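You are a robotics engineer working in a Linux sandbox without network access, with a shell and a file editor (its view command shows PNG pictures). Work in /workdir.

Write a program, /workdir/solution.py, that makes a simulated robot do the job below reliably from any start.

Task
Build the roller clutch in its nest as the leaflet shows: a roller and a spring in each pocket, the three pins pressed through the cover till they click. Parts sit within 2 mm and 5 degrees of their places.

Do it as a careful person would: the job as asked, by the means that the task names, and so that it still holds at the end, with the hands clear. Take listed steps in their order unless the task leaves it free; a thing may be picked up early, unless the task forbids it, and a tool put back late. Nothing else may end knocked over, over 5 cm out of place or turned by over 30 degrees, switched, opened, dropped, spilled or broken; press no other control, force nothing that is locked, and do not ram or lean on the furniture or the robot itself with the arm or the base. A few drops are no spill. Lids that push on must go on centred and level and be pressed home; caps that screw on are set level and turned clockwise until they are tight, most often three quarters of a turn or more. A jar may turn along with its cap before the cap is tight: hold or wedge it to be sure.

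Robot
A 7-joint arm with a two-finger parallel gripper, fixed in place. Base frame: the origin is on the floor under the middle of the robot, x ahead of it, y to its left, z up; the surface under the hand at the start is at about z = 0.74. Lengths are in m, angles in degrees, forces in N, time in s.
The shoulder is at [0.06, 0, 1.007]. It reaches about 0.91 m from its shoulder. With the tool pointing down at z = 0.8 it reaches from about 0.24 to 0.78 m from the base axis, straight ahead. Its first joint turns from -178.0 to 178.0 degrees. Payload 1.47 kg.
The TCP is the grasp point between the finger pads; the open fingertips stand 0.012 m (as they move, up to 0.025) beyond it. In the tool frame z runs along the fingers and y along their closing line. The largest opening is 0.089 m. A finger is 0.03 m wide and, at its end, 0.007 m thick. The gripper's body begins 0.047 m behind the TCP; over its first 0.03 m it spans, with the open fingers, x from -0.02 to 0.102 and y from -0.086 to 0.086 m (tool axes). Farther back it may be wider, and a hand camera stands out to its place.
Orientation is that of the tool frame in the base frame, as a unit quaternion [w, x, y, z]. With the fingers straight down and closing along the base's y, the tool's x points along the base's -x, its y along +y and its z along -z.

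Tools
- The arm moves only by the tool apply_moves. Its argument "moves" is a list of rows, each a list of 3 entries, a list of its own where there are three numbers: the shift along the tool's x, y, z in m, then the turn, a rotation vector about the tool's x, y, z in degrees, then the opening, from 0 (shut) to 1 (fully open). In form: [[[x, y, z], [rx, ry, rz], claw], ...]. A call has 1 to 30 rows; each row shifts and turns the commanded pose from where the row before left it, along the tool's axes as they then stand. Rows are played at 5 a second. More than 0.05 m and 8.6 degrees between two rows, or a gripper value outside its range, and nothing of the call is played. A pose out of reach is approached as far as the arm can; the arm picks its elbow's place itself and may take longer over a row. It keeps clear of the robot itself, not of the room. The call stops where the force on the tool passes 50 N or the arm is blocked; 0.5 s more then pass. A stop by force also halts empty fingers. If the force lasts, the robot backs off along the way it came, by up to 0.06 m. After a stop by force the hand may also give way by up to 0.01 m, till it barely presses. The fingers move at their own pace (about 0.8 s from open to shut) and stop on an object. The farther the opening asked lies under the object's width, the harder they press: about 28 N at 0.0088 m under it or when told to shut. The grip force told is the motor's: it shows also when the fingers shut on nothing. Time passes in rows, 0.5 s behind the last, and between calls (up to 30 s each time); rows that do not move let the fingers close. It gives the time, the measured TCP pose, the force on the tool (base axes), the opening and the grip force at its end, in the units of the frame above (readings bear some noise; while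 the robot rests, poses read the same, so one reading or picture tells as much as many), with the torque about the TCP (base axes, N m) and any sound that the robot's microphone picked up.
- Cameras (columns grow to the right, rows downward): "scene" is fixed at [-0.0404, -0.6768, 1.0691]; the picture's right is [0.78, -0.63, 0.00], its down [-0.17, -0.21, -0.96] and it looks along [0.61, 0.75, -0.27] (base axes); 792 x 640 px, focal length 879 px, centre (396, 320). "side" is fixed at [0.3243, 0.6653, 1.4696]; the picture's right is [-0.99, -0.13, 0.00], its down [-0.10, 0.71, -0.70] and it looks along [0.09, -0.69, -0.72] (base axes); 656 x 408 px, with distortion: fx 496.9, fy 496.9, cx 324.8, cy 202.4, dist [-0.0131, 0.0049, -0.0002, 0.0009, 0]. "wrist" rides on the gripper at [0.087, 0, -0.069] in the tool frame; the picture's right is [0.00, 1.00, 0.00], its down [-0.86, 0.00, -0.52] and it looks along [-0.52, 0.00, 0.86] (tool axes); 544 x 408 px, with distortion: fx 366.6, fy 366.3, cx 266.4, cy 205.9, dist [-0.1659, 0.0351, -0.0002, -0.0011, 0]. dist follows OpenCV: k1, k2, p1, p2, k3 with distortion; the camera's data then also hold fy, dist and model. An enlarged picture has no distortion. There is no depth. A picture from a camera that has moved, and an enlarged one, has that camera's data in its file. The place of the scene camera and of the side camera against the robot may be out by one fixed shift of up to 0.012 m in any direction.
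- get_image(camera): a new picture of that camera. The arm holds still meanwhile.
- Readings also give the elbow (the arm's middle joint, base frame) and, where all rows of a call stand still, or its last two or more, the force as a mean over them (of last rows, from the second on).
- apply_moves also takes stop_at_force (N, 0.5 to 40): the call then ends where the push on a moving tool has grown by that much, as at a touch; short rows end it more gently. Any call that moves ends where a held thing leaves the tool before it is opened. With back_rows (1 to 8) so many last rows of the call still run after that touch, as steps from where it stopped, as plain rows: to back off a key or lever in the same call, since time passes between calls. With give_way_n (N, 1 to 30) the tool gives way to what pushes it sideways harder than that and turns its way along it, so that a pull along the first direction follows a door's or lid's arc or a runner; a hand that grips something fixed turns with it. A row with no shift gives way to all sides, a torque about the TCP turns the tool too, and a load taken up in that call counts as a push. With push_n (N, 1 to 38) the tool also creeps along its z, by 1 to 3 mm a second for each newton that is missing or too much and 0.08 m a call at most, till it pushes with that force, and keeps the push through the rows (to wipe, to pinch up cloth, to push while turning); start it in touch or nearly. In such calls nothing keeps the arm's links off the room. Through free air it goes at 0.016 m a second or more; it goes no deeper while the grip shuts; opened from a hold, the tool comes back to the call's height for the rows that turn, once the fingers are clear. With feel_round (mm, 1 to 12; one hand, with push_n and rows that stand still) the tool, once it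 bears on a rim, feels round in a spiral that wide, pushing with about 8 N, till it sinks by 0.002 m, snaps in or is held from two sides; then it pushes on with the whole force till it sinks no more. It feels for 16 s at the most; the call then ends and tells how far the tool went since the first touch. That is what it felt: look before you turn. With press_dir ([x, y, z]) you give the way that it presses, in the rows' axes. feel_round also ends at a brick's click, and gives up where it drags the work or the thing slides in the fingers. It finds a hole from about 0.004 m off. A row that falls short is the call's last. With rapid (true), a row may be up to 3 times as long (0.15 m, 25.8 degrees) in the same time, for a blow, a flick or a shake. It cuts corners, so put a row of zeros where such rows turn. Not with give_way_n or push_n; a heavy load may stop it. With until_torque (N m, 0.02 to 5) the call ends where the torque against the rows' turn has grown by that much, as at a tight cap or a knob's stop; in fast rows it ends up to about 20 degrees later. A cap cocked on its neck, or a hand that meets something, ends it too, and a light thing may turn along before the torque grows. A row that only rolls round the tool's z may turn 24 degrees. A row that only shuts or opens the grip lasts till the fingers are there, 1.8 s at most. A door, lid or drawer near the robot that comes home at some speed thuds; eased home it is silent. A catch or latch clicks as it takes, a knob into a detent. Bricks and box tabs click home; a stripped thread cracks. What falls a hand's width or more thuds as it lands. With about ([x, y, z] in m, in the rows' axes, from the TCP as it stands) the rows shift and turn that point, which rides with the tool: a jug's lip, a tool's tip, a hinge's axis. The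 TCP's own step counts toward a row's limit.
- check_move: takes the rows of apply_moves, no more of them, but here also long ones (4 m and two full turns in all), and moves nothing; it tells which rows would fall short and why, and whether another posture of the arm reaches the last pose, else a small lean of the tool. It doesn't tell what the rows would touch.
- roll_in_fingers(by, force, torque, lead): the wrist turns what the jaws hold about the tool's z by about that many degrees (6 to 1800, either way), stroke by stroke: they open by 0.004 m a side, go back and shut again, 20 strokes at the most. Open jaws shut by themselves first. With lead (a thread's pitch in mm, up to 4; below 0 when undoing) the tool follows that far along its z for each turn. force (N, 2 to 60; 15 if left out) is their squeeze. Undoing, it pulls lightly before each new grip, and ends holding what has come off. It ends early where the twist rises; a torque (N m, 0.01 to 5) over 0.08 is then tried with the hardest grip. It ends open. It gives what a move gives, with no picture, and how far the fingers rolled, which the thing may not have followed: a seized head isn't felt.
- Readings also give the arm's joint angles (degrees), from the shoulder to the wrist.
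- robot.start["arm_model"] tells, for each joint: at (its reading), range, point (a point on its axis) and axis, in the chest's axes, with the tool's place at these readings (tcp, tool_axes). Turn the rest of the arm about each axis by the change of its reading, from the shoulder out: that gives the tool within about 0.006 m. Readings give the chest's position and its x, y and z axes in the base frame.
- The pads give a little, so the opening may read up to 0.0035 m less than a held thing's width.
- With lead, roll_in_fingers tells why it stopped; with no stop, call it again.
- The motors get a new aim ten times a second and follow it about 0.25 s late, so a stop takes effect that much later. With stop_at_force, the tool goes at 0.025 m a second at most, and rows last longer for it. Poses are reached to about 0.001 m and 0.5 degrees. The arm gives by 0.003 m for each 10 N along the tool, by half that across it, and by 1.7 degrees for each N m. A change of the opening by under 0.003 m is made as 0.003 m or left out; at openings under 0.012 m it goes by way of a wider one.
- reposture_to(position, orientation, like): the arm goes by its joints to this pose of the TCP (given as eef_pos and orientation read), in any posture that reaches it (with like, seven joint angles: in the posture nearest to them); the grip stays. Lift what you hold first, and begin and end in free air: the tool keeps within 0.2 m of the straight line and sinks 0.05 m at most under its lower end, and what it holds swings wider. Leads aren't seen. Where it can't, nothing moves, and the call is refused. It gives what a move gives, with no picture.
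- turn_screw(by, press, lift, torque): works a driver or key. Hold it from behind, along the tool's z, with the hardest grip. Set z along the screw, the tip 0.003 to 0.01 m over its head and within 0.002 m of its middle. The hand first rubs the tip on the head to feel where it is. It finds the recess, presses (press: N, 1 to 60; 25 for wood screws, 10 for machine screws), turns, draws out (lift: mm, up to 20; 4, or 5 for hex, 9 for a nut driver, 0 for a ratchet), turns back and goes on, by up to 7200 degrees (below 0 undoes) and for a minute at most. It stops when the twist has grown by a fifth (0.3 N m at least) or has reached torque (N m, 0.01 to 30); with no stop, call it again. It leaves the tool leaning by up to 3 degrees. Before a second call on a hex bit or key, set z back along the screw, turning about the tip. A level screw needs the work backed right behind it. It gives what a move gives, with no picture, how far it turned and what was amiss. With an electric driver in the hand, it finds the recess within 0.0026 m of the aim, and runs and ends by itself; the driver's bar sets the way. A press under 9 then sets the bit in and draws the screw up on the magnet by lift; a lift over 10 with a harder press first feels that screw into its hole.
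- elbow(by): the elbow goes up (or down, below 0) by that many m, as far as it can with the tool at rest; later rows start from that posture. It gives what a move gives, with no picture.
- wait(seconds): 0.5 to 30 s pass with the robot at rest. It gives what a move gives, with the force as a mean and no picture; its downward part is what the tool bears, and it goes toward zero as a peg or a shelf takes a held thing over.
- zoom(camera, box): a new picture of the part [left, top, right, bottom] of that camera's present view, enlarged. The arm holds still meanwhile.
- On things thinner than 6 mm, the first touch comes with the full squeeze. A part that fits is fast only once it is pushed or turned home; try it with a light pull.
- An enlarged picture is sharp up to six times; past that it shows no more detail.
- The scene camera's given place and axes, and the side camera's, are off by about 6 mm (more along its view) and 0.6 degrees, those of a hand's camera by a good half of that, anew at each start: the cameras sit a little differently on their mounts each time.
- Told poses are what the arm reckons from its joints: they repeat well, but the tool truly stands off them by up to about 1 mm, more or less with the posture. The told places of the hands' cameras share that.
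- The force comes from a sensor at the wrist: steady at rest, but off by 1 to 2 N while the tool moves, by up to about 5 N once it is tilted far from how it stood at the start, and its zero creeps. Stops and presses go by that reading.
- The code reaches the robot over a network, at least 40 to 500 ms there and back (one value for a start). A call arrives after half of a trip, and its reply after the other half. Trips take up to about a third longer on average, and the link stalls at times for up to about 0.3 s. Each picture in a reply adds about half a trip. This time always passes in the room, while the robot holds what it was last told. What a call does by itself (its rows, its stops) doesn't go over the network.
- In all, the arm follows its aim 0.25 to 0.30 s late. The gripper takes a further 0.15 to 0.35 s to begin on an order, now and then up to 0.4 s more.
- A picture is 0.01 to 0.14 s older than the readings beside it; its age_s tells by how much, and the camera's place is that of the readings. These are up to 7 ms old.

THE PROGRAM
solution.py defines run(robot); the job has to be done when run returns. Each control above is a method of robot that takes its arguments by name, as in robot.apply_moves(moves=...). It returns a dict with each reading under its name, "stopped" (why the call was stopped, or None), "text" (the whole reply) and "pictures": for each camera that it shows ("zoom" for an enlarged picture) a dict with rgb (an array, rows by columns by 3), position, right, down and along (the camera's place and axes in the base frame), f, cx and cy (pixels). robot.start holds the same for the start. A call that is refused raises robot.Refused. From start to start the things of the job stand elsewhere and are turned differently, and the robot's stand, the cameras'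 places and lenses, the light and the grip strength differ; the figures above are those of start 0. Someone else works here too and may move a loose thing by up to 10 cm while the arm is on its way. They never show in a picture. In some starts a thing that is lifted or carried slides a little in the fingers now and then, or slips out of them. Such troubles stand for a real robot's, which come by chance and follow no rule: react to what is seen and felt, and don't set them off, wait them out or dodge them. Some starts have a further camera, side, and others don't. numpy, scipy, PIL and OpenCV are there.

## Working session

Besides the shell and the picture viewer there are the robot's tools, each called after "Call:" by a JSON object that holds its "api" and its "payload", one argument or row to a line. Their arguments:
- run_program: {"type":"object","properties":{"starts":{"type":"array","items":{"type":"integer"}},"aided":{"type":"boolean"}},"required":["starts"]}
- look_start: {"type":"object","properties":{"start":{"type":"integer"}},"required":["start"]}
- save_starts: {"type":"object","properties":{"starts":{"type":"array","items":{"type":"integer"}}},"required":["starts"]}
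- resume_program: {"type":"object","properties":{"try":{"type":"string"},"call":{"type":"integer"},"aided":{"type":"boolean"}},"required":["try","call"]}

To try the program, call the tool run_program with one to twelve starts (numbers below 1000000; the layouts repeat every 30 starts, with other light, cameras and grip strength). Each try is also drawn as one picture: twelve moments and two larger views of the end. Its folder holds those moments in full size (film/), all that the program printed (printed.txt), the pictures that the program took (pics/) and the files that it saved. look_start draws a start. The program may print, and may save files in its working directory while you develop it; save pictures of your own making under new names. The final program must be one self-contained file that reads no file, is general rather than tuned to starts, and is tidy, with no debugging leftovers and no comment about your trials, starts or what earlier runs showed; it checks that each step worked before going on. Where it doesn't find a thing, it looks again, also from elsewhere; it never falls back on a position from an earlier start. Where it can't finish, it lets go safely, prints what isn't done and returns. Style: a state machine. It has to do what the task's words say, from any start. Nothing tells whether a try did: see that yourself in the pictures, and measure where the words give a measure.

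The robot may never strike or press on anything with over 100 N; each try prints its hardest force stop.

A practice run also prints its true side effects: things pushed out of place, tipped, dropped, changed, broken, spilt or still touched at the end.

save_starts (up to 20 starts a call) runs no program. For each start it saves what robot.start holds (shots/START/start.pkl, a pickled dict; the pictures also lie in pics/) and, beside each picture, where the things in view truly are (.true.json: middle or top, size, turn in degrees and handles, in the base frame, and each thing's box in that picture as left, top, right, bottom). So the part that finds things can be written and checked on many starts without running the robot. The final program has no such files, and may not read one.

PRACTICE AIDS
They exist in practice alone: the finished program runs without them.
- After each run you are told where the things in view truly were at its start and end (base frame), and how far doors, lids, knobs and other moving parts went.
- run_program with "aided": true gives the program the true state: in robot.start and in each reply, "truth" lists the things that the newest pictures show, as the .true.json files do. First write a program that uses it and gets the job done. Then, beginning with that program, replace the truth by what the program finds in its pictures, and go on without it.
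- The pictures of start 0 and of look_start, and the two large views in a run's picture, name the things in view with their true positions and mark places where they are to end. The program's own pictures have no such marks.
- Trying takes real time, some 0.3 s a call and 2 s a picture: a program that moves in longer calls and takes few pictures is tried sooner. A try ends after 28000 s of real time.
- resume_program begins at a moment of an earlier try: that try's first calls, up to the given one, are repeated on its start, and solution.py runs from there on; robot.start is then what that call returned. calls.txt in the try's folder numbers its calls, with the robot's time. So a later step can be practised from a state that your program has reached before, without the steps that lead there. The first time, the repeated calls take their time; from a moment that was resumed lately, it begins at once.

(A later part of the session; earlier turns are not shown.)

```bash
cd /workdir; cat src/c_vision.py src/e_find.py
```

```text
# ---------------------------------------------------------------- pictures and model fitting

def camera_mount():
    along = vec(-0.517, 0, 0.856) / np.hypot(0.517, 0.856)
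    return Pose((87.0, 0, -69.3), np.c_[(0, 1, 0), np.cross(along, (0, 1, 0)), along])


MOUNT = camera_mount()


class View:
    """An enlarged wrist picture with its camera's place and its edges."""

    def __init__(self, picture, mount_error, origin=ROUGH_BENCH):
        axes = Rotation.from_matrix(np.c_[picture["right"], picture["down"], picture["along"]]).as_matrix()
        self.told = Pose(1000 * vec(*picture["position"]) - origin, axes)
        self.camera = self.told @ mount_error
        self.f, self.centre = picture["f"], vec(picture["cx"], picture["cy"]) - 0.5
        self.rgb = np.asarray(picture["rgb"])
        self.size = vec(*self.rgb.shape[1::-1])
        self.hidden = np.zeros(self.rgb.shape[:2], np.uint8)
        self.image = cv2.GaussianBlur(np.log(self.rgb.astype(np.float32) + 40), (0, 0), 0.9)
        red, green, blue = cv2.split(np.log(cv2.GaussianBlur(self.rgb.astype(np.float32), (0, 0), 2) + 3))
        self.hue, self.light = np.dstack([green - (red + blue) / 2, blue - red]), green
        gx, gy = (cv2.Sobel(self.image, -1, a, 1 - a, scale=1 / 8) for a in (1, 0))
        strongest = (gx ** 2 + gy ** 2).argmax(2)[..., None]
        gx, gy = (np.take_along_axis(g, strongest, 2)[..., 0] for g in (gx, gy))
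        self.slope = np.hypot(gx, gy)
        self.faint = max(3.5 * float(np.median(self.slope)), 0.006)
        scaled = [np.clip(g * 100 / self.faint, -20000, 20000).astype(np.int16) for g in (gx, gy)]
        self.edge = cv2.Canny(*scaled, 100, 200, L2gradient=True) > 0
        self.normal = np.arctan2(gy, gx)
        self.fields = {}

    @property
    def tool(self):
        return self.told @ MOUNT.inverse()

    def project(self, points):
        q = (points - self.camera.p) @ self.camera.axes
        return q[..., :2] / np.maximum(q[..., 2:], 1) * self.f + self.centre

    def onto_level(self, pixels, z):
        rays = np.c_[(pixels - self.centre) / self.f, np.ones(len(pixels))] @ self.camera.axes.T
        return self.camera.p + rays * (z - self.camera.p[2]) / np.minimum(rays[:, 2:], -0.05)

    def scale(self, point):
        """Pixels for each mm at that point."""
        return self.f / max((point - self.camera.p) @ self.camera.axes[:, 2], 1)

    def shows(self, pixels, margin=3):
        inside = ((pixels > margin) & (pixels < self.size - 1 - margin)).all(-1)
        return inside & (self.lookup(self.hidden, pixels) == 0)

    def lookup(self, image, pixels):
        at = np.clip(np.rint(pixels), 0, self.size - 1).astype(int)
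        return image[at[..., 1], at[..., 0]]

    def hide(self, points):
        """Leaves out what lies behind the convex body with these corners."""
        cv2.fillConvexPoly(self.hidden, cv2.convexHull(np.int32(self.project(points))), 1)

    def field(self, blur):
        """Edge directions (as doubled angles), spread over `blur` pixels."""
        blur = round(max(blur, 1))
        if blur not in self.fields:
            doubled = np.dstack([np.cos(2 * self.normal), np.sin(2 * self.normal)]) * self.edge[..., None]
            spread = cv2.GaussianBlur(doubled, (0, 0), blur) * 2.5 * blur
            self.fields[blur] = spread / np.maximum(np.linalg.norm(spread, axis=2, keepdims=True), 1)
        return self.fields[blur]

    def trace(self, shape, pose):
        """Where the model's edges fall in the picture: points in space, pixels and normals."""
        edges = shape.outline(pose.inverse()(self.camera.p))
        points = pose(edges[:, :3])
        pixels = self.project(points)
        along = self.project(points + 0.01 * edges[:, 3:] @ pose.axes.T) - pixels
        normals = along[:, ::-1] * (1, -1) / np.linalg.norm(along, axis=1, keepdims=True)
        keep = self.shows(pixels)
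        return points[keep], pixels[keep], normals[keep]

    def nearest_edges(self, pixels, normals, reach):
        """How far along each normal the picture's edge lies (pixels), and how clear it is (0 to 1)."""
        stride = max(0.5, reach / 12)
        steps = np.arange(-np.ceil(reach / stride) - 2, np.ceil(reach / stride) + 2.5) * stride
        across = pixels[:, None] + normals[:, None] * steps[:, None]
        profile = 0
        for side in (-1.5, 0, 1.5):
            at = (across + side * (normals[:, ::-1] * (1, -1))[:, None]).astype(np.float32)
            profile = profile + cv2.remap(self.image, at, None, cv2.INTER_LINEAR, borderMode=cv2.BORDER_REPLICATE)
        slope = np.abs(profile[:, 2:] - profile[:, :-2]).max(2) / (6 * stride * self.faint)
        before, here, after, steps = slope[:, :-2], slope[:, 1:-1], slope[:, 2:], steps[2:-2]
        merit = ((here > before) & (here >= after)) * np.minimum(here, 4) * np.exp(-(steps / reach) ** 2)
        best = np.arange(len(pixels)), merit.argmax(1)
        bend = np.minimum(before[best] - 2 * here[best] + after[best], -1e-6)
        offset = steps[best[1]] + stride * np.clip((before[best] - after[best]) / (2 * bend), -0.5, 0.5)
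        skew = np.cos(self.lookup(self.normal, pixels + normals * offset[:, None]) - np.arctan2(*normals.T[::-1]))
        return offset, (merit[best] > 0) * np.clip(here[best] - 0.6, 0, 1) * (np.abs(skew) > 0.85)


def slide(views, shape, pose, reach, stride=1.0):
    """Tries all level shifts within `reach`; gives the best pose and how well its edges agree."""
    steps = np.arange(-reach, reach + 0.01, stride)
    shifts = np.array([(x, y, 0) for x in steps for y in steps])
    total, count = np.zeros(len(shifts)), 20
    for view in views:
        points, pixels, normals = view.trace(shape, pose)
        middle = pose(shape.middle)
        moved = pixels + (view.project(middle + shifts) - view.project(middle))[:, None]
        doubled = np.c_[normals[:, 0] ** 2 - normals[:, 1] ** 2, 2 * normals[:, 0] * normals[:, 1]]
        total += np.einsum("snk,nk->s", view.lookup(view.field(0.8 * stride * view.scale(middle)), moved), doubled)
        count += len(points)
    return pose.shifted(shifts[total.argmax()]), total.max() / count


LEVEL = vec(5, 5, 0, 0, 0, 20)
STANDING = vec(5, 5, 2, 0, 0, 20)
FREE = vec(5, 5, 3, 15, 15, 20)


def fit(views, shape, pose, play=LEVEL, reach=1.6, frame=np.eye(3)):
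    """Draws a model onto the edges of the pictures; gives its pose and the share of its edges found.

    `play` tells how far it may shift along and turn about the axes of `frame`.
    """
    moved, score = np.zeros(6), 0.0
    for span in (reach, reach, 0.6 * reach, 0.6, 0.4, 0.3, 0.3):
        middle = pose(shape.middle)
        rows, gaps, weights, found = [], [], [], []
        for view in views:
            points, pixels, normals = view.trace(shape, pose)
            if len(points) == 0:
                continue
            scale = view.scale(middle)
            window = max(span * scale, 1.5)
            offset, clear = view.nearest_edges(pixels, normals, window)
            pull = np.stack([((view.project(points + 0.01 * axis) - pixels) * normals).sum(1) * 100 for axis in frame.T], 1)
            rows.append(np.c_[pull, np.radians(np.cross((points - middle) @ frame, pull))] * play / scale)
            gaps.append(offset / scale)
            weights.append(clear / (1 + (2.5 * offset / window) ** 2))
            found.append(clear * np.exp(-(offset / max(0.25 * scale, 1.0)) ** 2))
        if not rows:
            return pose, 0.0
        rows, gaps, weights, found = map(np.concatenate, (rows, gaps, weights, found))
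        step = np.linalg.solve(rows.T * weights @ rows + 0.5 * np.eye(6), rows.T * weights @ gaps - 0.5 * moved)
        moved += step
        spin = turn(*frame @ (step * play)[3:])
        pose = Pose(middle + spin @ (pose.p - middle) + frame @ (step * play)[:3], spin @ pose.axes)
        score = found.sum() / (len(found) + 10)
    return pose, score


# ---------------------------------------------------------------- finding the parts

SMALL = ("roller", "spring", "pin")
MIRROR = np.diag([1.0, -1.0, 1.0])      # a spring that stands on its other end looks like its mirror image
CELL, CORNER, CELLS = 2.0, vec(120, -900), (450, 900)
GRID = np.dstack([*(np.indices(CELLS) * CELL + CORNER[:, None, None]), np.zeros(CELLS)])


@dataclass(eq=False)
class Part:
    kind: str
    pose: Pose
    score: float = 0.0

    @property
    def shape(self):
        return SHAPES[self.kind]

    @property
    def middle(self):
        return self.pose(self.shape.middle)

    @property
    def corners(self):
        return self.pose(self.shape.hull)

    @property
    def level(self):
        """The height of its lowest point."""
        return self.corners[:, 2].min()

    @property
    def upright(self):
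        tilt = self.pose.tilt
        return (tilt if self.kind in ("pin", "race", "cover") else min(tilt, 180 - tilt)) < 8


def cell_of(points):
    at = np.clip(np.rint((np.asarray(points)[..., :2] - CORNER) / CELL), 0, vec(*CELLS) - 1).astype(int)
    return at[..., 0], at[..., 1]


def level_edges(view, z):
    """A picture's edge pixels laid on a level: places, directions of their normals, and length of each."""
    rows, columns = np.nonzero(view.edge & (view.hidden == 0))
    pixels, angle = np.c_[columns, rows].astype(float), view.normal[rows, columns]
    points = view.onto_level(pixels, z)
    along = view.onto_level(pixels + np.c_[-np.sin(angle), np.cos(angle)], z) - points
    return points, np.arctan2(along[:, 0], -along[:, 1]), np.linalg.norm(along, axis=1)


def peaks(votes, least, spacing, most):
    found = np.argwhere((votes == ndimage.maximum_filter(votes, int(spacing / CELL))) & (votes > least))
    return [GRID[i, j] for i, j in sorted(found, key=lambda at: -votes[at[0], at[1]])[:most]]


def round_spots(views, rims, where):
    """Places where level circles (radius, height) may have their centre."""
    votes = np.zeros(CELLS)
    for view in views:
        tally = np.zeros(CELLS)
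        for radius, z in rims:
            points, angle, length = level_edges(view, z)
            for side in (-radius, radius):
                centres = points[:, :2] + side * np.c_[np.cos(angle), np.sin(angle)]
                np.add.at(tally, cell_of(centres), length / radius)
        votes = np.maximum(votes, cv2.GaussianBlur(tally, (0, 0), 1.2))
    return peaks(votes * where, 0.08, 30, 6)


def small_spots(views, where):
    """Places where edges of all directions crowd together, as they do round a small part."""
    votes = np.zeros(CELLS)
    for view in views:
        points, angle, length = level_edges(view, 12)
        sums = np.zeros((3, *CELLS))
        for layer, weight in zip(sums, (1, np.cos(2 * angle), np.sin(2 * angle))):
            np.add.at(layer, cell_of(points), length * weight)
            layer[:] = cv2.GaussianBlur(layer, (0, 0), 6 / CELL) / CELL ** 2
        votes = np.maximum(votes, sums[0] - np.hypot(sums[1], sums[2]))
    return [spot for spot in peaks(votes, 0.04, 14, 600) if where[cell_of(spot)]]


def attitudes(kind):
    """The ways in which a part of this kind may stand, lean or lie."""
    def spun(axes, period, step):
        return [turn(z=angle) @ axes for angle in range(0, period, step)]

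    level, lying = np.eye(3), turn(y=90)
    if kind == "roller":
        return [level] + spun(lying, 180, 20) + spun(turn(y=50), 360, 45)
    if kind == "pin":
        return [level, turn(y=180)] + spun(turn(y=84), 360, 20) + spun(turn(y=35), 360, 30) + spun(turn(y=60), 360, 30)
    if kind == "spring":
        return [*spun(level, 180, 15), *spun(MIRROR, 180, 15), *spun(lying, 360, 15), *spun(lying @ turn(z=90), 360, 15)]
    return spun(level, 120, 4) if kind in ("housing", "cover") else [level]


def resting(kind, axes, spot, level):
    """The pose with that attitude whose middle is over `spot` and whose lowest point is on `level`."""
    shape = SHAPES[kind]
    p = spot - axes @ shape.middle
    return Pose((p[0], p[1], level - (shape.hull @ axes[2]).min()), axes)


def seeing(views, point, most=4, margin=6):
    """The pictures that show a point, the most central first."""
    shown = [view for view in views if view.shows(view.project(point), margin * view.scale(point))]
    return sorted(shown, key=lambda view: np.abs(view.project(point) / view.size - 0.5).max())[:most]


def colour_at(views, point, bench_hue):
    """Blueness and brightness (as log ratios) of a small patch, against those of the bench."""
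    shades = []
    for view in views:
        patch = view.project(point + np.array(list(product((-1.5, 0, 1.5), (-1.5, 0, 1.5), (0,)))))
        shades.append((np.median(view.lookup(view.hue, patch)[:, 1]) - bench_hue[1],
                       np.median(view.lookup(view.light, patch)) - np.percentile(view.light[::8, ::8], 65)))
    return np.median(shades, axis=0)


def colour_suits(views, part, bench_hue):
    """Springs are blue, pins have a black head and rollers are grey."""
    blueness, brightness = colour_at(views, part.pose((0, 0, 20.5)) if part.kind == "pin" else part.middle, bench_hue)
    if part.kind == "spring":
        return blueness > 0.35
    return abs(blueness) < 0.3 and (brightness < -0.5 if part.kind == "pin" else brightness > -0.9)


def identify(views, kinds, spot, level, reach, bench_hue=None):
    """The part, of one of these kinds, that best explains the pictures near a spot; None if none does."""
    trials = []
    for kind in kinds:
        stride = 1.5 if reach > 7 or kind not in SMALL else 1.0
        slid = [slide(views, SHAPES[kind], resting(kind, axes, spot, level), reach, stride) for axes in attitudes(kind)]
        for pose, _ in sorted(slid, key=lambda trial: -trial[1])[:5 if kind == "spring" else 3]:
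            part = Part(kind, pose)
            if kind not in SMALL or colour_suits(views, part, bench_hue):
                part.pose, part.score = fit(views, part.shape, pose, STANDING if part.upright else FREE)
                trials.append(part)
    return max(trials, key=lambda part: part.score + 0.06 * part.upright, default=None)
```

```bash
cd /workdir; cat src/f_map.py dev/dbg.py dev/sum.py dev/lg.sh dev/ed.py
```

```text
def find_large(views, kind, where):
    """The best match for the housing, ring, race or cover among the places that `where` allows."""
    rims = {"housing": [(50, HOUSING_TOP)], "ring": [(23.7, 8), (17.3, 8)],
            "race": [(20.5, 34), (17.4, 34), (23.7, 20)], "cover": [(50, 6), (28, 17), (21.7, 17)]}[kind]
    found = []
    for spot in round_spots(views, rims, where):
        close = seeing(views, spot + SHAPES[kind].middle, 1 if kind == "housing" else 3)
        if close:
            found.append(identify(close, [kind], spot, PLATE_TOP if kind == "housing" else 0, 3))
    return max(found, key=lambda part: part.score, default=None)


def calibrate(views, poses):
    """The camera's error on its mount, and the housing's pose, that reconcile these sightings of it."""
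    marks = circle(45, HOUSING_TOP, count=6)[:, :3]
    seen = [view.camera.inverse()(pose(marks)) for view, pose in zip(views, poses)]

    def unpack(x):
        return Pose(x[:3], turn(*x[3:6])), Pose(poses[0].p + x[6:9], turn(z=poses[0].yaw + x[9]))

    def misfit(x):
        error, housing = unpack(x)
        gaps = [x[:3] * 0.1, x[3:6] * 0.7]
        for view, q in zip(views, seen):
            model = (view.told @ error).inverse()(housing(marks))
            gaps.append((model[:, :2] / model[:, 2:] * q[:, 2:] - q[:, :2]).ravel())
        return np.concatenate(gaps)

    solution = least_squares(misfit, np.zeros(10), loss="soft_l1", f_scale=0.3)
    return *unpack(solution.x), float(np.sqrt(np.mean(solution.fun[6:] ** 2)))


# ---------------------------------------------------------------- the map of the bench

def disc(radius):
    size = 2 * int(radius / CELL) + 1
    return cv2.getStructuringElement(cv2.MORPH_ELLIPSE, (size, size))


def grown(mask, by):
    return cv2.dilate(mask.astype(np.uint8), disc(by)) > 0


def shrunk(mask, by):
    return ~grown(~mask, by)


def from_point(p):
    return np.hypot(GRID[..., 0] - p[0], GRID[..., 1] - p[1])


class Bench:
    """Where the bench top is bare, and how high the fixed things on it stand."""
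    LEAFLET_SLOPE, CHUTE_HEIGHT, BEARING_HEIGHT, POST_CIRCLE, POST_HEIGHT = 1.75, 60.0, 30.0, 64.0, 26.0

    def __init__(self, housing, views):
        self.housing = housing
        self.hue = np.median(np.vstack([view.hue[::8, ::8].reshape(-1, 2) for view in views]), axis=0)
        self.zone = (np.abs(GRID[..., 1] - housing.p[1]) < 520) & (GRID[..., 0] > 230)
        self.bare, self.wood, self.blue = (np.zeros(CELLS, bool) for _ in range(3))
        self.heights = np.zeros(CELLS)

    def learn(self, views):
        """Sorts what the pictures show by its hue: bare bench, wooden trays, the blue bearing tray."""
        for view in views:
            greenness, blueness = cv2.split(cv2.blur(view.hue - self.hue, (5, 5)))
            even = (view.slope < max(0.03, 2.5 * view.faint)) & (view.rgb.max(2) < 254)
            bare = even & (np.abs(greenness) < 0.017) & (np.abs(blueness) < 0.04)
            bare = cv2.morphologyEx(bare.astype(np.uint8), cv2.MORPH_OPEN, np.ones((7, 7), np.uint8)) > 0
            for layer, mask, z in ((self.bare, bare, 0), (self.blue, blueness > 0.4, PLATE_TOP),
                                   (self.wood, (blueness < -0.25) & (blueness > -0.8), PLATE_TOP)):
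                pixels = view.project(GRID + z * UP)
                layer |= view.shows(pixels) & view.lookup(mask, pixels)

    def settle(self, parts):
        """Works out the heights, leaving out the loose parts."""
        for part in parts:
            if part.kind not in SMALL:
                self.bare |= from_point(part.pose.p) < part.shape.radius + 3
        labels = ndimage.label(shrunk(self.bare, 2))[0]
        bare = grown(labels == np.bincount(labels[labels > 0]).argmax(), 10) & self.bare
        taken = grown(shrunk(~bare, 16), 22) & ~bare
        trays = grown(shrunk(grown(self.wood, 8), 20), 22)
        bearings = grown(shrunk(grown(self.blue, 24), 44), 30)
        radius = from_point(self.housing.p)
        unknown = grown(shrunk(taken & ~trays & ~bearings & (radius > 102), 12), 16) & taken
        behind = unknown & (GRID[..., 0] > self.housing.p[0] + 100)
        depth = np.cumsum(behind, axis=0)
        depth -= np.maximum.accumulate(np.where(behind, 0, depth), axis=0)
        self.heights = np.select(
            [radius < 52, radius < self.POST_CIRCLE, behind, unknown, taken & bearings, taken],
            [HOUSING_TOP, self.POST_HEIGHT, np.minimum(13 + self.LEAFLET_SLOPE * CELL * depth, 240),
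             self.CHUTE_HEIGHT, self.BEARING_HEIGHT, PLATE_TOP])

    def with_parts(self, parts):
        heights = self.heights.astype(np.float32)
        for part in parts:
            corners = part.corners
            footprint = np.zeros(CELLS, np.uint8)
            cv2.fillConvexPoly(footprint, cv2.convexHull(np.int32(np.c_[cell_of(corners)[::-1]])), 1)
            heights = np.maximum(heights, footprint * np.float32(corners[:, 2].max()))
        return heights


def find_small(views, bench, larger):
    """All rollers, springs and pins that lie about, the likeliest first."""
    where = bench.zone & grown(bench.heights <= PLATE_TOP, 10)
    for part in larger:
        where &= from_point(part.pose.p) > part.shape.radius + 2
        for view in views:
            view.hide(part.pose(part.shape.hull * (1.03, 1.03, 1)))
    low = shrunk(bench.heights <= PLATE_TOP, 4)
    on_bench, on_plate = grown(bench.heights == 0, 14), grown(bench.heights == PLATE_TOP, 2)
    found = []
    for spot in small_spots(views, where):
        close = seeing(views, spot + 12 * UP, 3)
        if not close:
            continue
        around = np.array([colour_at(close, spot + (x, y, 12), bench.hue) for x in (-6, 0, 6) for y in (-6, 0, 6)])
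        kinds = ["spring"] if around[:, 0].max() > 0.35 else ["roller"] + ["pin"] * int(around[:, 1].min() < -0.5)
        for level, possible in ((0, on_bench), (PLATE_TOP, on_plate)):
            part = identify(close, kinds, spot, level, 9, bench.hue) if possible[cell_of(spot)] else None
            if part and part.score > 0.2 and low[cell_of(part.middle)]:
                part.score -= 0.15 * (bench.heights[cell_of(part.middle)] > 0 and part.kind != "spring")
                found.append(part)
    distinct = []
    for part in sorted(found, key=lambda part: -part.score):
        if all(apart(part.middle, other.middle) > 11 for other in distinct):
            distinct.append(part)
    return distinct




# ================= development logging
import time as _t, os as _os
np.set_printoptions(precision=2,suppress=True,linewidth=200)
_LOG=open('log.txt','w'); _N=[0]; _J=[None]
def _p(*a): print(*a,file=_LOG,flush=True)
def _draw(v,shape,pose,name):
    im=v.rgb[...,::-1].copy()
    for u in v.trace(shape,pose)[1]: cv2.circle(im,tuple(np.int32(u*16)),13,(0,0,255),-1,cv2.LINE_AA,4)
    cv2.imwrite(f'o{_N[0]:04d}_{name}.jpg',im)
class _R:
    def __init__(s,r): s.r=r; s.start=r.start; s.Refused=r.Refused
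    def __getattr__(s,k):
        def f(**kw):
            o=getattr(s.r,k)(**kw); _N[0]+=1
            if k!='zoom' and _J[0] is not None:
                a=_J[0].arm; p=1000*vec(*o['eef_pos'])-a.origin
                opt={x:y for x,y in kw.items() if x!='moves'}
                extra=[x for x in o if x not in ('stopped','text','clock','eef_pos','orientation','ft_force','ft_torque','grip_width','gripper_force','joint angles','elbow','chest position','chest axes','pictures','truth','mean force',"joints allow a turn about the tool's z of") and not x.startswith('stopped in')]
                _p(f"   #{_N[0]} t{o['clock']} {k} n{len(kw.get('moves',[]))} {opt} p{p} e{p-a.aim.p} w{o['grip_width']*1e3:.1f} F{o['ft_force']} J{np.int32(o['joint angles']).tolist()}",(o['stopped'] or '')[:90])
                if extra and k!='elbow': _p('  NOTE',_N[0],{x:o[x] for x in extra})
            return o
        return f
def _wrap(cls,name,after):
    g=getattr(cls,name)
    def f(*a,**k):
        r=g(*a,**k); after(r,*a,**k); return r
    f.__name__=name; setattr(cls,name,f)
def _state(name):
    g=getattr(Job,name)
    def f(s):
        _p(f"{name} #{_N[0]} {s.seat.kind if s.seat else ''}{s.seats.index(s.seat) if s.seat else ''}")
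        try: return g(s)
        except Exception as e: _p('!!',name,repr(e)); raise
    f.__name__=name; setattr(Job,name,f)
def _d(p): return f'{p.kind} {p.middle} y{p.pose.yaw:.1f} t{p.pose.tilt:.0f}{"m" if np.linalg.det(p.pose.axes)<0 else ""} s{p.score:.2f}'
_wrap(Job,'survey',lambda r,s:_p('  parts',' | '.join(_d(p) for p in s.parts if p.score>0.25)))
_wrap(Job,'approach',lambda r,s:_p(f'  grasp {s.grasp.purpose} {s.grasp.p} tw{wrap(s.grasp.yaw-bearing(s.grasp.p)):.0f} pitch{s.grasp.pitch} c{s.grasp.cost:.2f} o{s.grasp.opening}') if r==s.pick else 0)
def _sh(r,s,v,play):
    d=s.housing.inverse()@r[0]; _p(f'  housing d{r[0].p-s.housing.p} yaw{d.yaw:.2f} s{r[1]:.2f}')
    cov=s.seats[-4].filled; _draw(v,SHAPES['cover' if cov else 'housing'],r[0]@s.seats[-4].pose if cov else r[0],'housing')
_wrap(Job,'sight_housing',_sh)
def _hd(r,s):
    h=r[0]; e=s.held
    _p(f'  held exp{e.p} dfoot{h.p-e.p} dmid{h(s.part.shape.middle)-e(s.part.shape.middle)} rot{Rotation.from_matrix(h.axes@e.axes.T).as_rotvec(degrees=True)} s{r[1]:.2f}'); _draw(r[2],s.part.shape,r[3],'held')
_wrap(Job,'sight_held',_hd)
_wrap(Job,'insert',lambda r,s:_p(f'  reached {s.reached:.1f} tried {s.tried}'))
_wrap(Job,'find_in_pocket',lambda r,s,seat:_p(f'  pocket {seat.kind}{s.seats.index(seat)} {int(seat.filled)} r{r[0].p[0]:.1f} t{r[0].p[1]:.1f} y{r[0].yaw:.1f} s{r[1]:.2f} b{r[2][0]:.2f} l{r[2][1]:.2f}'))
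_wrap(Job,'press',lambda r,s:_p(f'  proud {s.proud:.1f} clicks {s.arm.clicks}'))
_wrap(Job,'gauge',lambda r,s:_p(f'  origin {s.arm.origin}'))
_id=identify
def identify(views,kinds,spot,level,reach,hue=None):
    r=_id(views,kinds,spot,level,reach,hue)
    if reach==6:
        _p('  inspect',_d(r) if r else None,'foot',r.corners[:,2].min().round(2) if r else '','moved',r.middle-spot if r else '')
        if r:
            for i,v in enumerate(views): _draw(v,r.shape,r.pose,f'part{i}')
    return r
_cal=calibrate
def calibrate(v,p):
    r=_cal(v,p); _p('  calib',len(v),r[0].p,Rotation.from_matrix(r[0].axes).as_rotvec(degrees=True),r[1].p,r[1].yaw,r[2]); return r
for _n in ('find_housing','calibrate','survey','approach','pick','set_down','carry','insert','press','check','recover','finish'): _state(_n)
def run(robot):
    import resource
    j=Job(_R(robot)); _J[0]=j; j.MOST_MISHAPS=8; j.run(); _p('cpu',_t.process_time(),'rss',resource.getrusage(0).ru_maxrss//1000,_os.getcwd(),_os.path.exists('/workdir/src'))
import sys,re,glob
for d in sorted(glob.glob(f'/workdir/runs/{sys.argv[1]}*')):
    L=[l.rstrip() for l in open(d+'/log.txt') if not l.startswith('   #')]; T='\n'.join(L)
    print('==',d.split('/')[-1],L[-1][:40] if L[-1].startswith('cpu') else 'CUT')
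    cur='';out=[];seen=set()
    for l in L:
        g=re.match(r'(\w+) #(\d+) (\w*)',l)
        if g: cur=g[3]; n=g[2]; st=g[1]
        if l.startswith('!!'): out.append(f'\n  !{cur}#{n} '+re.sub(r"; the commanded.*|Mishap|the move ended early |stopped in ",'',l[3:])[:90]+'\n ')
        if g and st=='survey' and cur: out.append(f'[survey#{n}]')
        g=re.match(r'  grasp (shift|erect).*pitch(\S+)',l)
        if g: out.append(f'[{g[1]} {cur} p{g[2]}]')
        g=re.match(r'  held .*dfoot\[(.*?)\] dmid.*rot\[(.*?)\] s(\S+)',l)
        if g:
            a=[float(x) for x in g[1].split()]; r=[float(x) for x in g[2].split()]
            if abs(a[0]*.77+a[2]*.64)>1.0 or abs(a[2])>2 or abs(r[1])>2.5 or float(g[3])<0.4: out.append(f'[slid {cur}#{n} x{a[0]:.1f} z{a[2]:.1f} r{r[1]:.0f} s{g[3]}]')
        g=re.match(r'  reached (\S+) tried (\d+)',l)
        if g and g[2]!='0': out.append(f'[{cur} try{g[2]}]')
        g=re.match(r'  proud (\S+)',l)
        if g and abs(float(g[1]))>0.8: out.append(f'[{cur} PROUD {g[1]}]')
        g=re.match(r'  inspect (None|.* s0.[0-3])',l)
        if g: out.append(f'[unseen {cur}#{n}]')
    print(' ',' '.join(out))
    P={}
    for g in re.finditer(r'pocket (\w+) 1 r(\S+) t(\S+) y(\S+)',T): P.setdefault(g[1],g)
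    print('  t',[float(g[3]) for k,g in P.items() if k[0]=='r'],'yaw',[float(g[4]) for k,g in P.items() if k[0]=='s'],'snaps',T.count("'snap'"))
#!/bin/sh
# lg.sh run pattern before after : compact log excerpt
grep -n -B${3:-6} -A${4:-6} -- "$2" /workdir/runs/$1/log.txt | sed 's/^[0-9]*[-:]//; s/apply_moves //; s/  */ /g; s/stop_at_force/saf/; s/{.rapid.: False}//; s/{.rapid.: True}/R/; s/; the commanded.*//' | cut -c1-${5:-170}
def sub(f,a,b,n=1):
    f='/workdir/'+f; s=open(f).read(); assert a in s,(f,a); open(f,'w').write(s.replace(a,b) if n==0 else s.replace(a,b,n))
def between(f,a,b,new):
    f='/workdir/'+f; s=open(f).read(); i=s.index(a); j=s.index(b,i+1) if b else len(s); open(f,'w').write(s[:i]+new+s[j:])
```

```bash
cd /workdir; python3 dev/sum.py 013; ls runs/013_start3 | grep -v '^o' | head -20; ls start0 start0/pics; ls pics | head
```

```text
== 013_start1 cpu 54.127760799 rss 386 /workdir/runs/0
  
  !roller3#147 carry ('(row 11: the held thing left the tool
  [survey#150] [shift roller4 p0] [erect roller4 p63.0] 
  !roller4#226 pick ('the fingers met something on their way down to the roller')
  [survey#231] [shift roller4 p0] [erect roller4 p63.0] [shift roller7 p0] [shift roller7 p0] [erect roller7 p63.0] 
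  !roller7#394 pick ('the arm fell short')
  [survey#398] 
  !roller7#398 survey ('the arm fell short')
  [survey#411] 
  !roller7#411 survey ('the arm fell short')
  [survey#423] 
  !roller7#423 survey ('the arm fell short')
  [survey#435] 
  !roller7#435 survey ('the arm fell short')
  [survey#447] 
  !roller7#447 survey ('the arm fell short')
  [survey#459] 
  !roller7#459 survey ('the arm fell short')
 
  t [0.3, -0.4, -0.4, -0.2, 0.4] yaw [] snaps 0
== 013_start11 cpu 45.957388164 rss 367 /workdir/runs/0
  
  !roller2#127 insert ('the part slipped out of the fingers')
  [survey#131] 
  !roller2#173 carry ('(row 8: the held thing left the tool
  [survey#176] [slid roller2#217 x-3.0 z1.0 r-5 s0.53] 
  !roller2#220 insert ('the roller does not go into its place')
  [slid roller2#267 x-3.4 z1.9 r-5 s0.50] 
  !roller2#270 insert ('the roller does not go into its place')
  [slid roller2#317 x-3.4 z2.0 r-5 s0.55] 
  !roller2#320 insert ('the roller does not go into its place')
  [slid roller2#367 x-2.2 z1.4 r-4 s0.55] 
  !roller2#370 insert ('the roller does not go into its place')
  [slid roller2#417 x-1.9 z1.1 r-3 s0.55] 
  !roller2#420 insert ('the roller does not go into its place')
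  [slid roller2#467 x-3.9 z1.8 r-5 s0.53] 
  !roller2#470 insert ('the roller does not go into its place')
  [slid roller2#517 x-2.4 z1.8 r-3 s0.56] 
  !roller2#520 insert ('the roller does not go into its place')
 
  t [] yaw [] snaps 0
== 013_start2 cpu 44.746847033 rss 380 /workdir/runs/0
  [slid roller2#125 x1.9 z-0.1 r0 s0.69] [roller2 try3] [slid roller5#201 x1.1 z0.4 r0 s0.67] [roller5 try1] [shift roller6 p20] [slid roller7#262 x1.9 z-0.4 r0 s0.65] [shift spring8 p0] [shift spring8 p0] [erect spring8 p63.0] [shift spring10 p0] [pin15 try3] 
  !pin16#563 insert ('the pin does not go into its place')
  [slid pin16#597 x1.7 z0.2 r3 s0.78] [pin16 try9] [pin16 PROUD 1.3] 
  !pin17#667 insert ('the pin does not go into its place')
  [slid pin17#701 x1.1 z0.4 r1 s0.79] 
  !pin17#717 insert ('the pin does not go into its place')
  
  !pin17#767 insert ('the pin does not go into its place')
  
  !pin17#817 insert ('the pin does not go into its place')
  
  !pin17#867 insert ('the pin does not go into its place')
  
  !pin17#917 insert ('the pin does not go into its place')
  
  !pin17#967 insert ('the pin does not go into its place')
  
  !pin17#1017 insert ('the pin does not go into its place')
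 
  t [1.7, -0.2, 0.3, -0.2, 0.0, 0.5] yaw [-0.6, 1.3, 0.7, 0.1, 0.5, -0.6] snaps 2
== 013_start3 cpu 48.490497183 rss 385 /workdir/runs/0
  [roller2 try1] [shift roller4 p10] [roller6 try2] [slid spring9#313 x1.4 z0.0 r-0 s0.84] [spring11 try2] [survey#399] [shift spring13 p10] [spring13 try3] 
  !pin15#528 insert ('the pin does not go into its place')
  
  !pin15#578 insert ('the pin does not go into its place')
  
  !pin15#628 insert ('the pin does not go into its place')
  [pin15 try6] [pin16 PROUD 4.0] 
  !pin17#762 insert ('the pin does not go into its place')
  
  !pin17#812 insert ('the pin does not go into its place')
  
  !pin17#862 insert ('the pin does not go into its place')
  
  !pin17#912 insert ('the pin does not go into its place')
  [pin17 try4]
  t [-0.2, 0.3, 0.7, 0.9, -0.5, 0.5] yaw [-0.0, -0.5, 1.4, -0.5, -1.5, 1.0] snaps 2
calls.txt
film
film.png
log.txt
pics
printed.txt
solution.py
start0:
pics

start0/pics:
000_scene.json
000_scene.png
000_side.json
000_side.png
000_wrist.json
000_wrist.png
a.png
b.png
m_scene0.png
m_scene1.png
```

```bash
cd /workdir; awk '/^carry .* pin15/{f=1} f' runs/013_start3/log.txt | sed 's/apply_moves //; s/  */ /g; s/stop_at_force/saf/; s/{.rapid.: False}//; s/{.rapid.: True}/R/; s/; the commanded.*//; s/ J\[[^]]*\]//' | cut -c1-150 | head -90
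```

```text
carry #525 pin15
 #526 t692.3 n16  p[587. 164.1 104.59] e[-0.37 0.58 -0.63] w12.0 F[-0.1, 0.5, 0.4] 
 housing d[-0.04 -0.19 -0.96] yaw-0.29 s0.55
 held exp[-5.09 -0.05 43.18] dfoot[-0.31 -0.09 -0.07] dmid[-0.24 0.11 -0.07] rot[ 0.9 -0.31 0.16] s0.73
insert #528 pin15
 #529 t694.0 n3  p[588.2 162.9 95.49] e[ 0.65 -0.31 -0.18] w12.0 F[-0.2, 0.0, 0.4] 
 #530 t696.8 n18 {'saf': 5} p[587.3 163.3 86.69] e[-0.25 0.08 10.49] w12.0 F[0.9, 0.4, -1.1] stopped in row 11: the force on the tool changed by as mu
 #531 t697.8 n2  p[587.6 163.2 96.79] e[ 0.29 -0.09 1.1 ] w12.0 F[0.0, 0.1, 0.1] 
 #532 t699.0 n3  p[588.6 163.6 95.59] e[ 0.79 -0.36 -0.12] w12.0 F[0.2, 0.2, 0.5] 
 #533 t701.2 n18 {'saf': 5} p[587.7 163.5 90.99] e[-0.14 -0.38 14.83] w12.0 F[-0.1, -0.1, 0.4] stopped in row 8: the force on the tool changed by as m
 #534 t702.2 n2  p[587.9 163.9 95.79] e[0.19 0.41 0.1 ] w12.0 F[0.2, 0.0, 0.4] 
 #535 t703.4 n3  p[587.8 162.7 95.99] e[0.46 0.16 0.26] w12.0 F[0.2, 0.5, 0.4] 
 #536 t705.6 n18 {'saf': 5} p[587.5 163. 90.99] e[ 0.18 0.36 14.76] w12.0 F[0.1, 0.0, 0.4] stopped in row 8: the force on the tool changed by as much 
 #537 t706.6 n2  p[587.7 162.9 96.29] e[ 0.22 -0.08 0.6 ] w12.0 F[0.2, 0.1, -0.2] 
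 #538 t707.8 n3  p[586.3 163.5 96.09] e[-0.64 -0.03 0.36] w12.0 F[0.3, 0.2, 0.2] 
 #539 t710.6 n18 {'saf': 5} p[587.1 163. 87.49] e[ 0.21 -0.49 11.32] w12.0 F[0.3, -0.2, 0.7] stopped in row 11: the force on the tool changed by as mu
 #540 t711.6 n2  p[587. 163.1 95.89] e[-0.11 0.05 0.2 ] w12.0 F[0.0, 0.0, 0.2] 
 #541 t712.8 n3  p[588.1 163.5 95.69] e[-0.13 0.47 0.02] w12.0 F[0.0, 0.2, 0.3] 
 #542 t714.9 n18 {'saf': 5} p[588.3 163.3 91.59] e[ 0.08 0.26 15.41] w12.0 F[-0.1, 0.2, 0.8] stopped in row 8: the force on the tool changed by as muc
 #543 t715.9 n2  p[588.3 163.5 95.99] e[-0.02 0.2 0.3 ] w12.0 F[-0.1, -0.1, 0.4] 
 #544 t717.1 n3  p[586.9 164.3 95.99] e[-0.35 0.07 0.27] w12.0 F[0.3, 0.2, 0.3] 
 #545 t719.9 n18 {'saf': 5} p[586.9 163.6 85.99] e[-0.32 -0.67 9.76] w12.0 F[0.6, 0.3, -2.3] stopped in row 11: the force on the tool changed by as mu
 #546 t720.9 n2  p[587.2 163.7 97.29] e[0.35 0.13 1.6 ] w12.0 F[0.0, 0.2, 0.2] 
 #547 t722.1 n3  p[587.1 163.5 96.19] e[0.43 0.71 0.48] w12.0 F[0.2, 0.0, 0.3] 
 #548 t724.9 n18 {'saf': 5} p[587.1 163.6 86.59] e[ 0.49 0.83 10.39] w12.0 F[0.5, 0.6, -1.2] stopped in row 11: the force on the tool changed by as mu
 #549 t725.9 n2  p[587.2 163.4 96.49] e[ 0.15 -0.17 0.8 ] w12.0 F[-0.1, 0.1, 0.2] 
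 #550 t727.1 n3  p[588.2 163.7 96.59] e[-0.29 0. 0.87] w12.0 F[0.1, 0.2, 0.3] 
 #551 t729.3 n18 {'saf': 5} p[588.4 163.7 91.59] e[-0.11 -0.08 15.38] w12.0 F[-0.3, -0.1, 0.8] stopped in row 8: the force on the tool changed by as m
 #552 t730.3 n2  p[588.4 163.6 95.99] e[-0.02 -0.13 0.4 ] w12.0 F[0.2, 0.0, 0.2] 
 #553 t731.5 n3  p[588.5 161.4 95.69] e[ 0.56 -0.85 0.03] w12.0 F[-0.1, 0.0, 0.2] 
 #554 t733.5 n18 {'saf': 5} p[587.7 162.8 91.59] e[-0.19 0.56 15.42] w12.0 F[0.1, 0.2, 0.5] stopped in row 7: the force on the tool changed by as much
 #555 t734.5 n2  p[587.9 161.9 95.99] e[ 0.21 -0.88 0.3 ] w12.0 F[0.2, 0.3, 0.2] 
 #556 t735.7 n3  p[588.5 164. 95.79] e[ 0.38 -0.61 0.07] w12.0 F[0.0, 0.0, 0.3] 
 #557 t737.7 n18 {'saf': 5} p[588.3 163.8 92.29] e[ 0.11 -0.87 16.14] w12.0 F[-0.3, 0.3, 1.3] stopped in row 7: the force on the tool changed by as mu
 #558 t738.7 n2  p[588.5 163.8 95.39] e[ 0.2 0.01 -0.3 ] w12.0 F[-0.2, 0.3, 0.4] 
 #559 t739.9 n3  p[587.1 162.3 96.09] e[0.13 0.42 0.43] w12.0 F[0.1, 0.0, 0.6] 
 #560 t742.5 n18 {'saf': 5} p[587.1 163.1 87.69] e[ 0.05 1.22 11.46] w12.0 F[0.0, 1.0, 0.9] stopped in row 10: the force on the tool changed by as muc
 #561 t743.6 n2  p[587.3 161.9 95.29] e[ 0.22 -1.17 -0.4 ] w12.0 F[0.1, 0.2, 0.2] 
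!! insert Mishap('the pin does not go into its place')
recover #561 pin15
 #562 t744.8 n3  p[587.4 162.4 125.79] e[0.26 0.04 0.26] w12.0 F[0.1, 0.2, 0.5] 
set_down #562 pin15
 #563 t748.4 n15  p[460.5 -53.6 55.69] e[-0.41 -0.95 0.52] w12.0 F[-0.1, 0.0, 0.3] 
 held exp[-5.09 -0.05 43.18] dfoot[-0.21 -0.44 0.12] dmid[-0.38 -0.04 0.13] rot[ 1.85 0.76 -0.51] s0.71
 #565 t749.8 n3  p[460.7 -52.8 48.39] e[-0.22 -0.16 0.21] w12.0 F[-0.1, -0.1, 0.6] 
 #566 t752.0 n9 {'saf': 2} p[460.8 -52.6 43.09] e[-0.15 0.02 1.93] w12.0 F[-0.2, 0.0, 1.2] stopped in row 8: the force on the tool changed by as much 
 #567 t753.4 n3 {} p[460.8 -52.6 42.99] e[ 0. 0. -0.1] w18.9 F[0.1, -0.1, 1.0] 
 #568 t754.4 n2  p[460.9 -52.5 68.09] e[0.15 0.1 0. ] w18.9 F[0.0, 0.3, 0.8] 
approach #568 pin15
 #569 t756.1 n5 R p[389. -39.8 76.69] e[ 0.31 0.29 -0.05] w25.9 F[0.0, 0.2, 0.7] 
 #571 t758.0 n5 R p[432.9 -48. 62.69] e[ 0.3 -0.08 0.36] w25.9 F[-0.2, 0.2, 0.9] 
 inspect pin [456.45 -51.69 12.21] y-0.0 t0 s0.68 foot -0.29 moved [ 0.61 0.28 -0.19]
 grasp fit [461.37 -52.56 43.52] tw-3 pitch0.0 c0.01 o22
pick #572 pin15
 #573 t760.3 n7 R p[461.4 -52.5 54.49] e[ 0.05 0.1 -0.09] w22.1 F[0.2, 0.1, 0.5] 
 #574 t762.3 n7 {'saf': 4} p[461.4 -52.4 43.69] e[0.03 0.16 0.14] w22.1 F[-0.1, 0.2, 0.5] 
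 #575 t763.9 n3 {} p[461.3 -52.3 43.69] e[-0.07 0.26 0.14] w12.0 F[0.1, 0.6, 0.4] 
carry #575 pin15
 #576 t767.9 n17  p[588.4 163.2 104.89] e[ 0.9 0.05 -0.82] w12.0 F[0.2, 0.1, 0.4] 
 housing d[-0.41 -0. -1.21] yaw0.50 s0.56
 held exp[-4.88 0. 43.69] dfoot[-0.54 -0.13 0.11] dmid[-0.44 0.12 0.11] rot[ 1.11 -0.48 0.22] s0.71
insert #578 pin15
 #579 t769.4 n3  p[586.9 162.9 96.29] e[ 0.2 -0.44 0.12] w12.0 F[0.2, 0.0, 0.5] 
 #580 t772.3 n18 {'saf': 5} p[587.1 163.3 86.59] e[0.37 0. 9.87] w12.0 F[0.7, 0.9, -1.7] stopped in row 11: the force on the tool changed by as much a
 #581 t773.3 n2  p[586.7 163.3 96.89] e[-0.4 0. 0.7] w12.0 F[0.2, 0.1, 0.6] 
 #582 t774.5 n3  p[586.8 163.3 96.99] e[-0.18 -0.63 0.82] w12.0 F[-0.3, 0.1, 0.4] 
 #583 t777.5 n18 {'saf': 5} p[586.7 163.8 86.39] e[-0.22 -0.19 9.68] w12.0 F[1.2, 0.3, -2.3] stopped in row 12: the force on the tool changed by as mu
 #584 t778.5 n2  p[587.3 163.9 97.99] e[0.6 0.1 1.8] w12.0 F[0.2, 0.1, 0.3] 
 #585 t779.7 n3  p[586.5 162.4 96.69] e[ 0.03 -0.23 0.48] w12.0 F[-0.3, 0.2, 0.6] 
 #586 t782.6 n18 {'saf': 5} p[586.8 163.1 86.09] e[0.38 0.43 9.39] w12.0 F[1.2, 1.2, -2.8] stopped in row 12: the force on the tool changed by as much
 #587 t783.6 n2  p[587. 163.3 97.99] e[0.2 0.2 1.8] w12.0 F[0.2, 0.2, 0.3] 
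 #588 t784.8 n3  p[585.9 163. 96.89] e[-0.18 -0.6 0.68] w12.0 F[0.0, -0.1, 0.2] 
 #589 t787.7 n18 {'saf': 5} p[586.6 163.2 86.59] e[ 0.52 -0.35 9.91] w12.0 F[1.9, 0.5, -0.4] stopped in row 12: the force on the tool changed by as mu
 #590 t788.7 n2  p[586. 163. 97.39] e[-0.59 -0.22 1.2 ] w12.0 F[0.2, 0.2, 0.4] 
 #591 t789.9 n3  p[587.2 163.3 96.49] e[-0.1 0.22 0.28] w12.0 F[0.0, 0.2, 0.5] 
 #592 t792.0 n18 {'saf': 5} p[587. 163.3 91.99] e[-0.32 0.25 15.27] w12.0 F[-0.6, -0.4, 0.6] stopped in row 8: the force on the tool changed by as muc
 #593 t793.0 n2  p[586.2 163.1 96.69] e[-0.8 -0.2 0.5] w12.0 F[0.3, 0.2, 0.6] 
 #594 t794.4 n3  p[586. 164.1 96.19] e[-0.36 -0.21 -0. ] w12.0 F[0.3, 0.3, 0.5] 
 #595 t796.5 n18 {'saf': 5} p[586.2 164. 91.49] e[-0.14 -0.28 14.8 ] w12.0 F[0.4, -0.8, 0.3] stopped in row 7: the force on the tool changed by as muc
 #596 t797.5 n2  p[586.2 164.8 96.39] e[0.01 0.79 0.2 ] w12.0 F[0.3, 0.1, 0.3] 
 #597 t798.7 n3  p[585.4 163.5 96.19] e[-0.31 0.7 0.02] w12.0 F[0.1, -0.2, 0.3] 
 #598 t801.5 n18 {'saf': 5} p[586.2 163.3 86.19] e[0.5 0.47 9.51] w12.0 F[1.3, 0.2, -1.9] stopped in row 11: the force on the tool changed by as much 
 #599 t802.5 n2  p[585.5 163.1 98.19] e[-0.69 -0.22 2. ] w12.0 F[0.4, 0.3, 0.3] 
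 #600 t803.8 n3  p[587.3 163.5 96.09] e[-0.36 -0.34 -0.12] w12.0 F[0.0, -0.1, 0.4] 
 #601 t805.8 n18 {'saf': 5} p[587.3 163.5 92.39] e[-0.35 -0.27 15.73] w12.0 F[-0.4, 0.1, 0.7] stopped in row 7: the force on the tool changed by as mu
 #602 t806.7 n2  p[587.1 163.8 96.79] e[-0.2 0.33 0.6 ] w12.0 F[0.2, 0.3, 0.4] 
 #603 t807.9 n3  p[587.2 161.7 96.49] e[ 0.17 -0.58 0.27] w12.0 F[0.4, 0.2, 0.6] 
 #604 t809.9 n18 {'saf': 5} p[587.1 162.6 92.39] e[ 0.03 0.31 15.66] w12.0 F[0.2, 0.6, 0.9] stopped in row 7: the force on the tool changed by as much
 #605 t810.9 n2  p[587.1 161.4 96.69] e[-0.03 -1.21 0.5 ] w12.0 F[0.1, 0.2, 0.4] 
 #606 t812.1 n3  p[587.4 165. 96.49] e[0.14 0.28 0.31] w12.0 F[0.4, 0.1, 0.4] 
```

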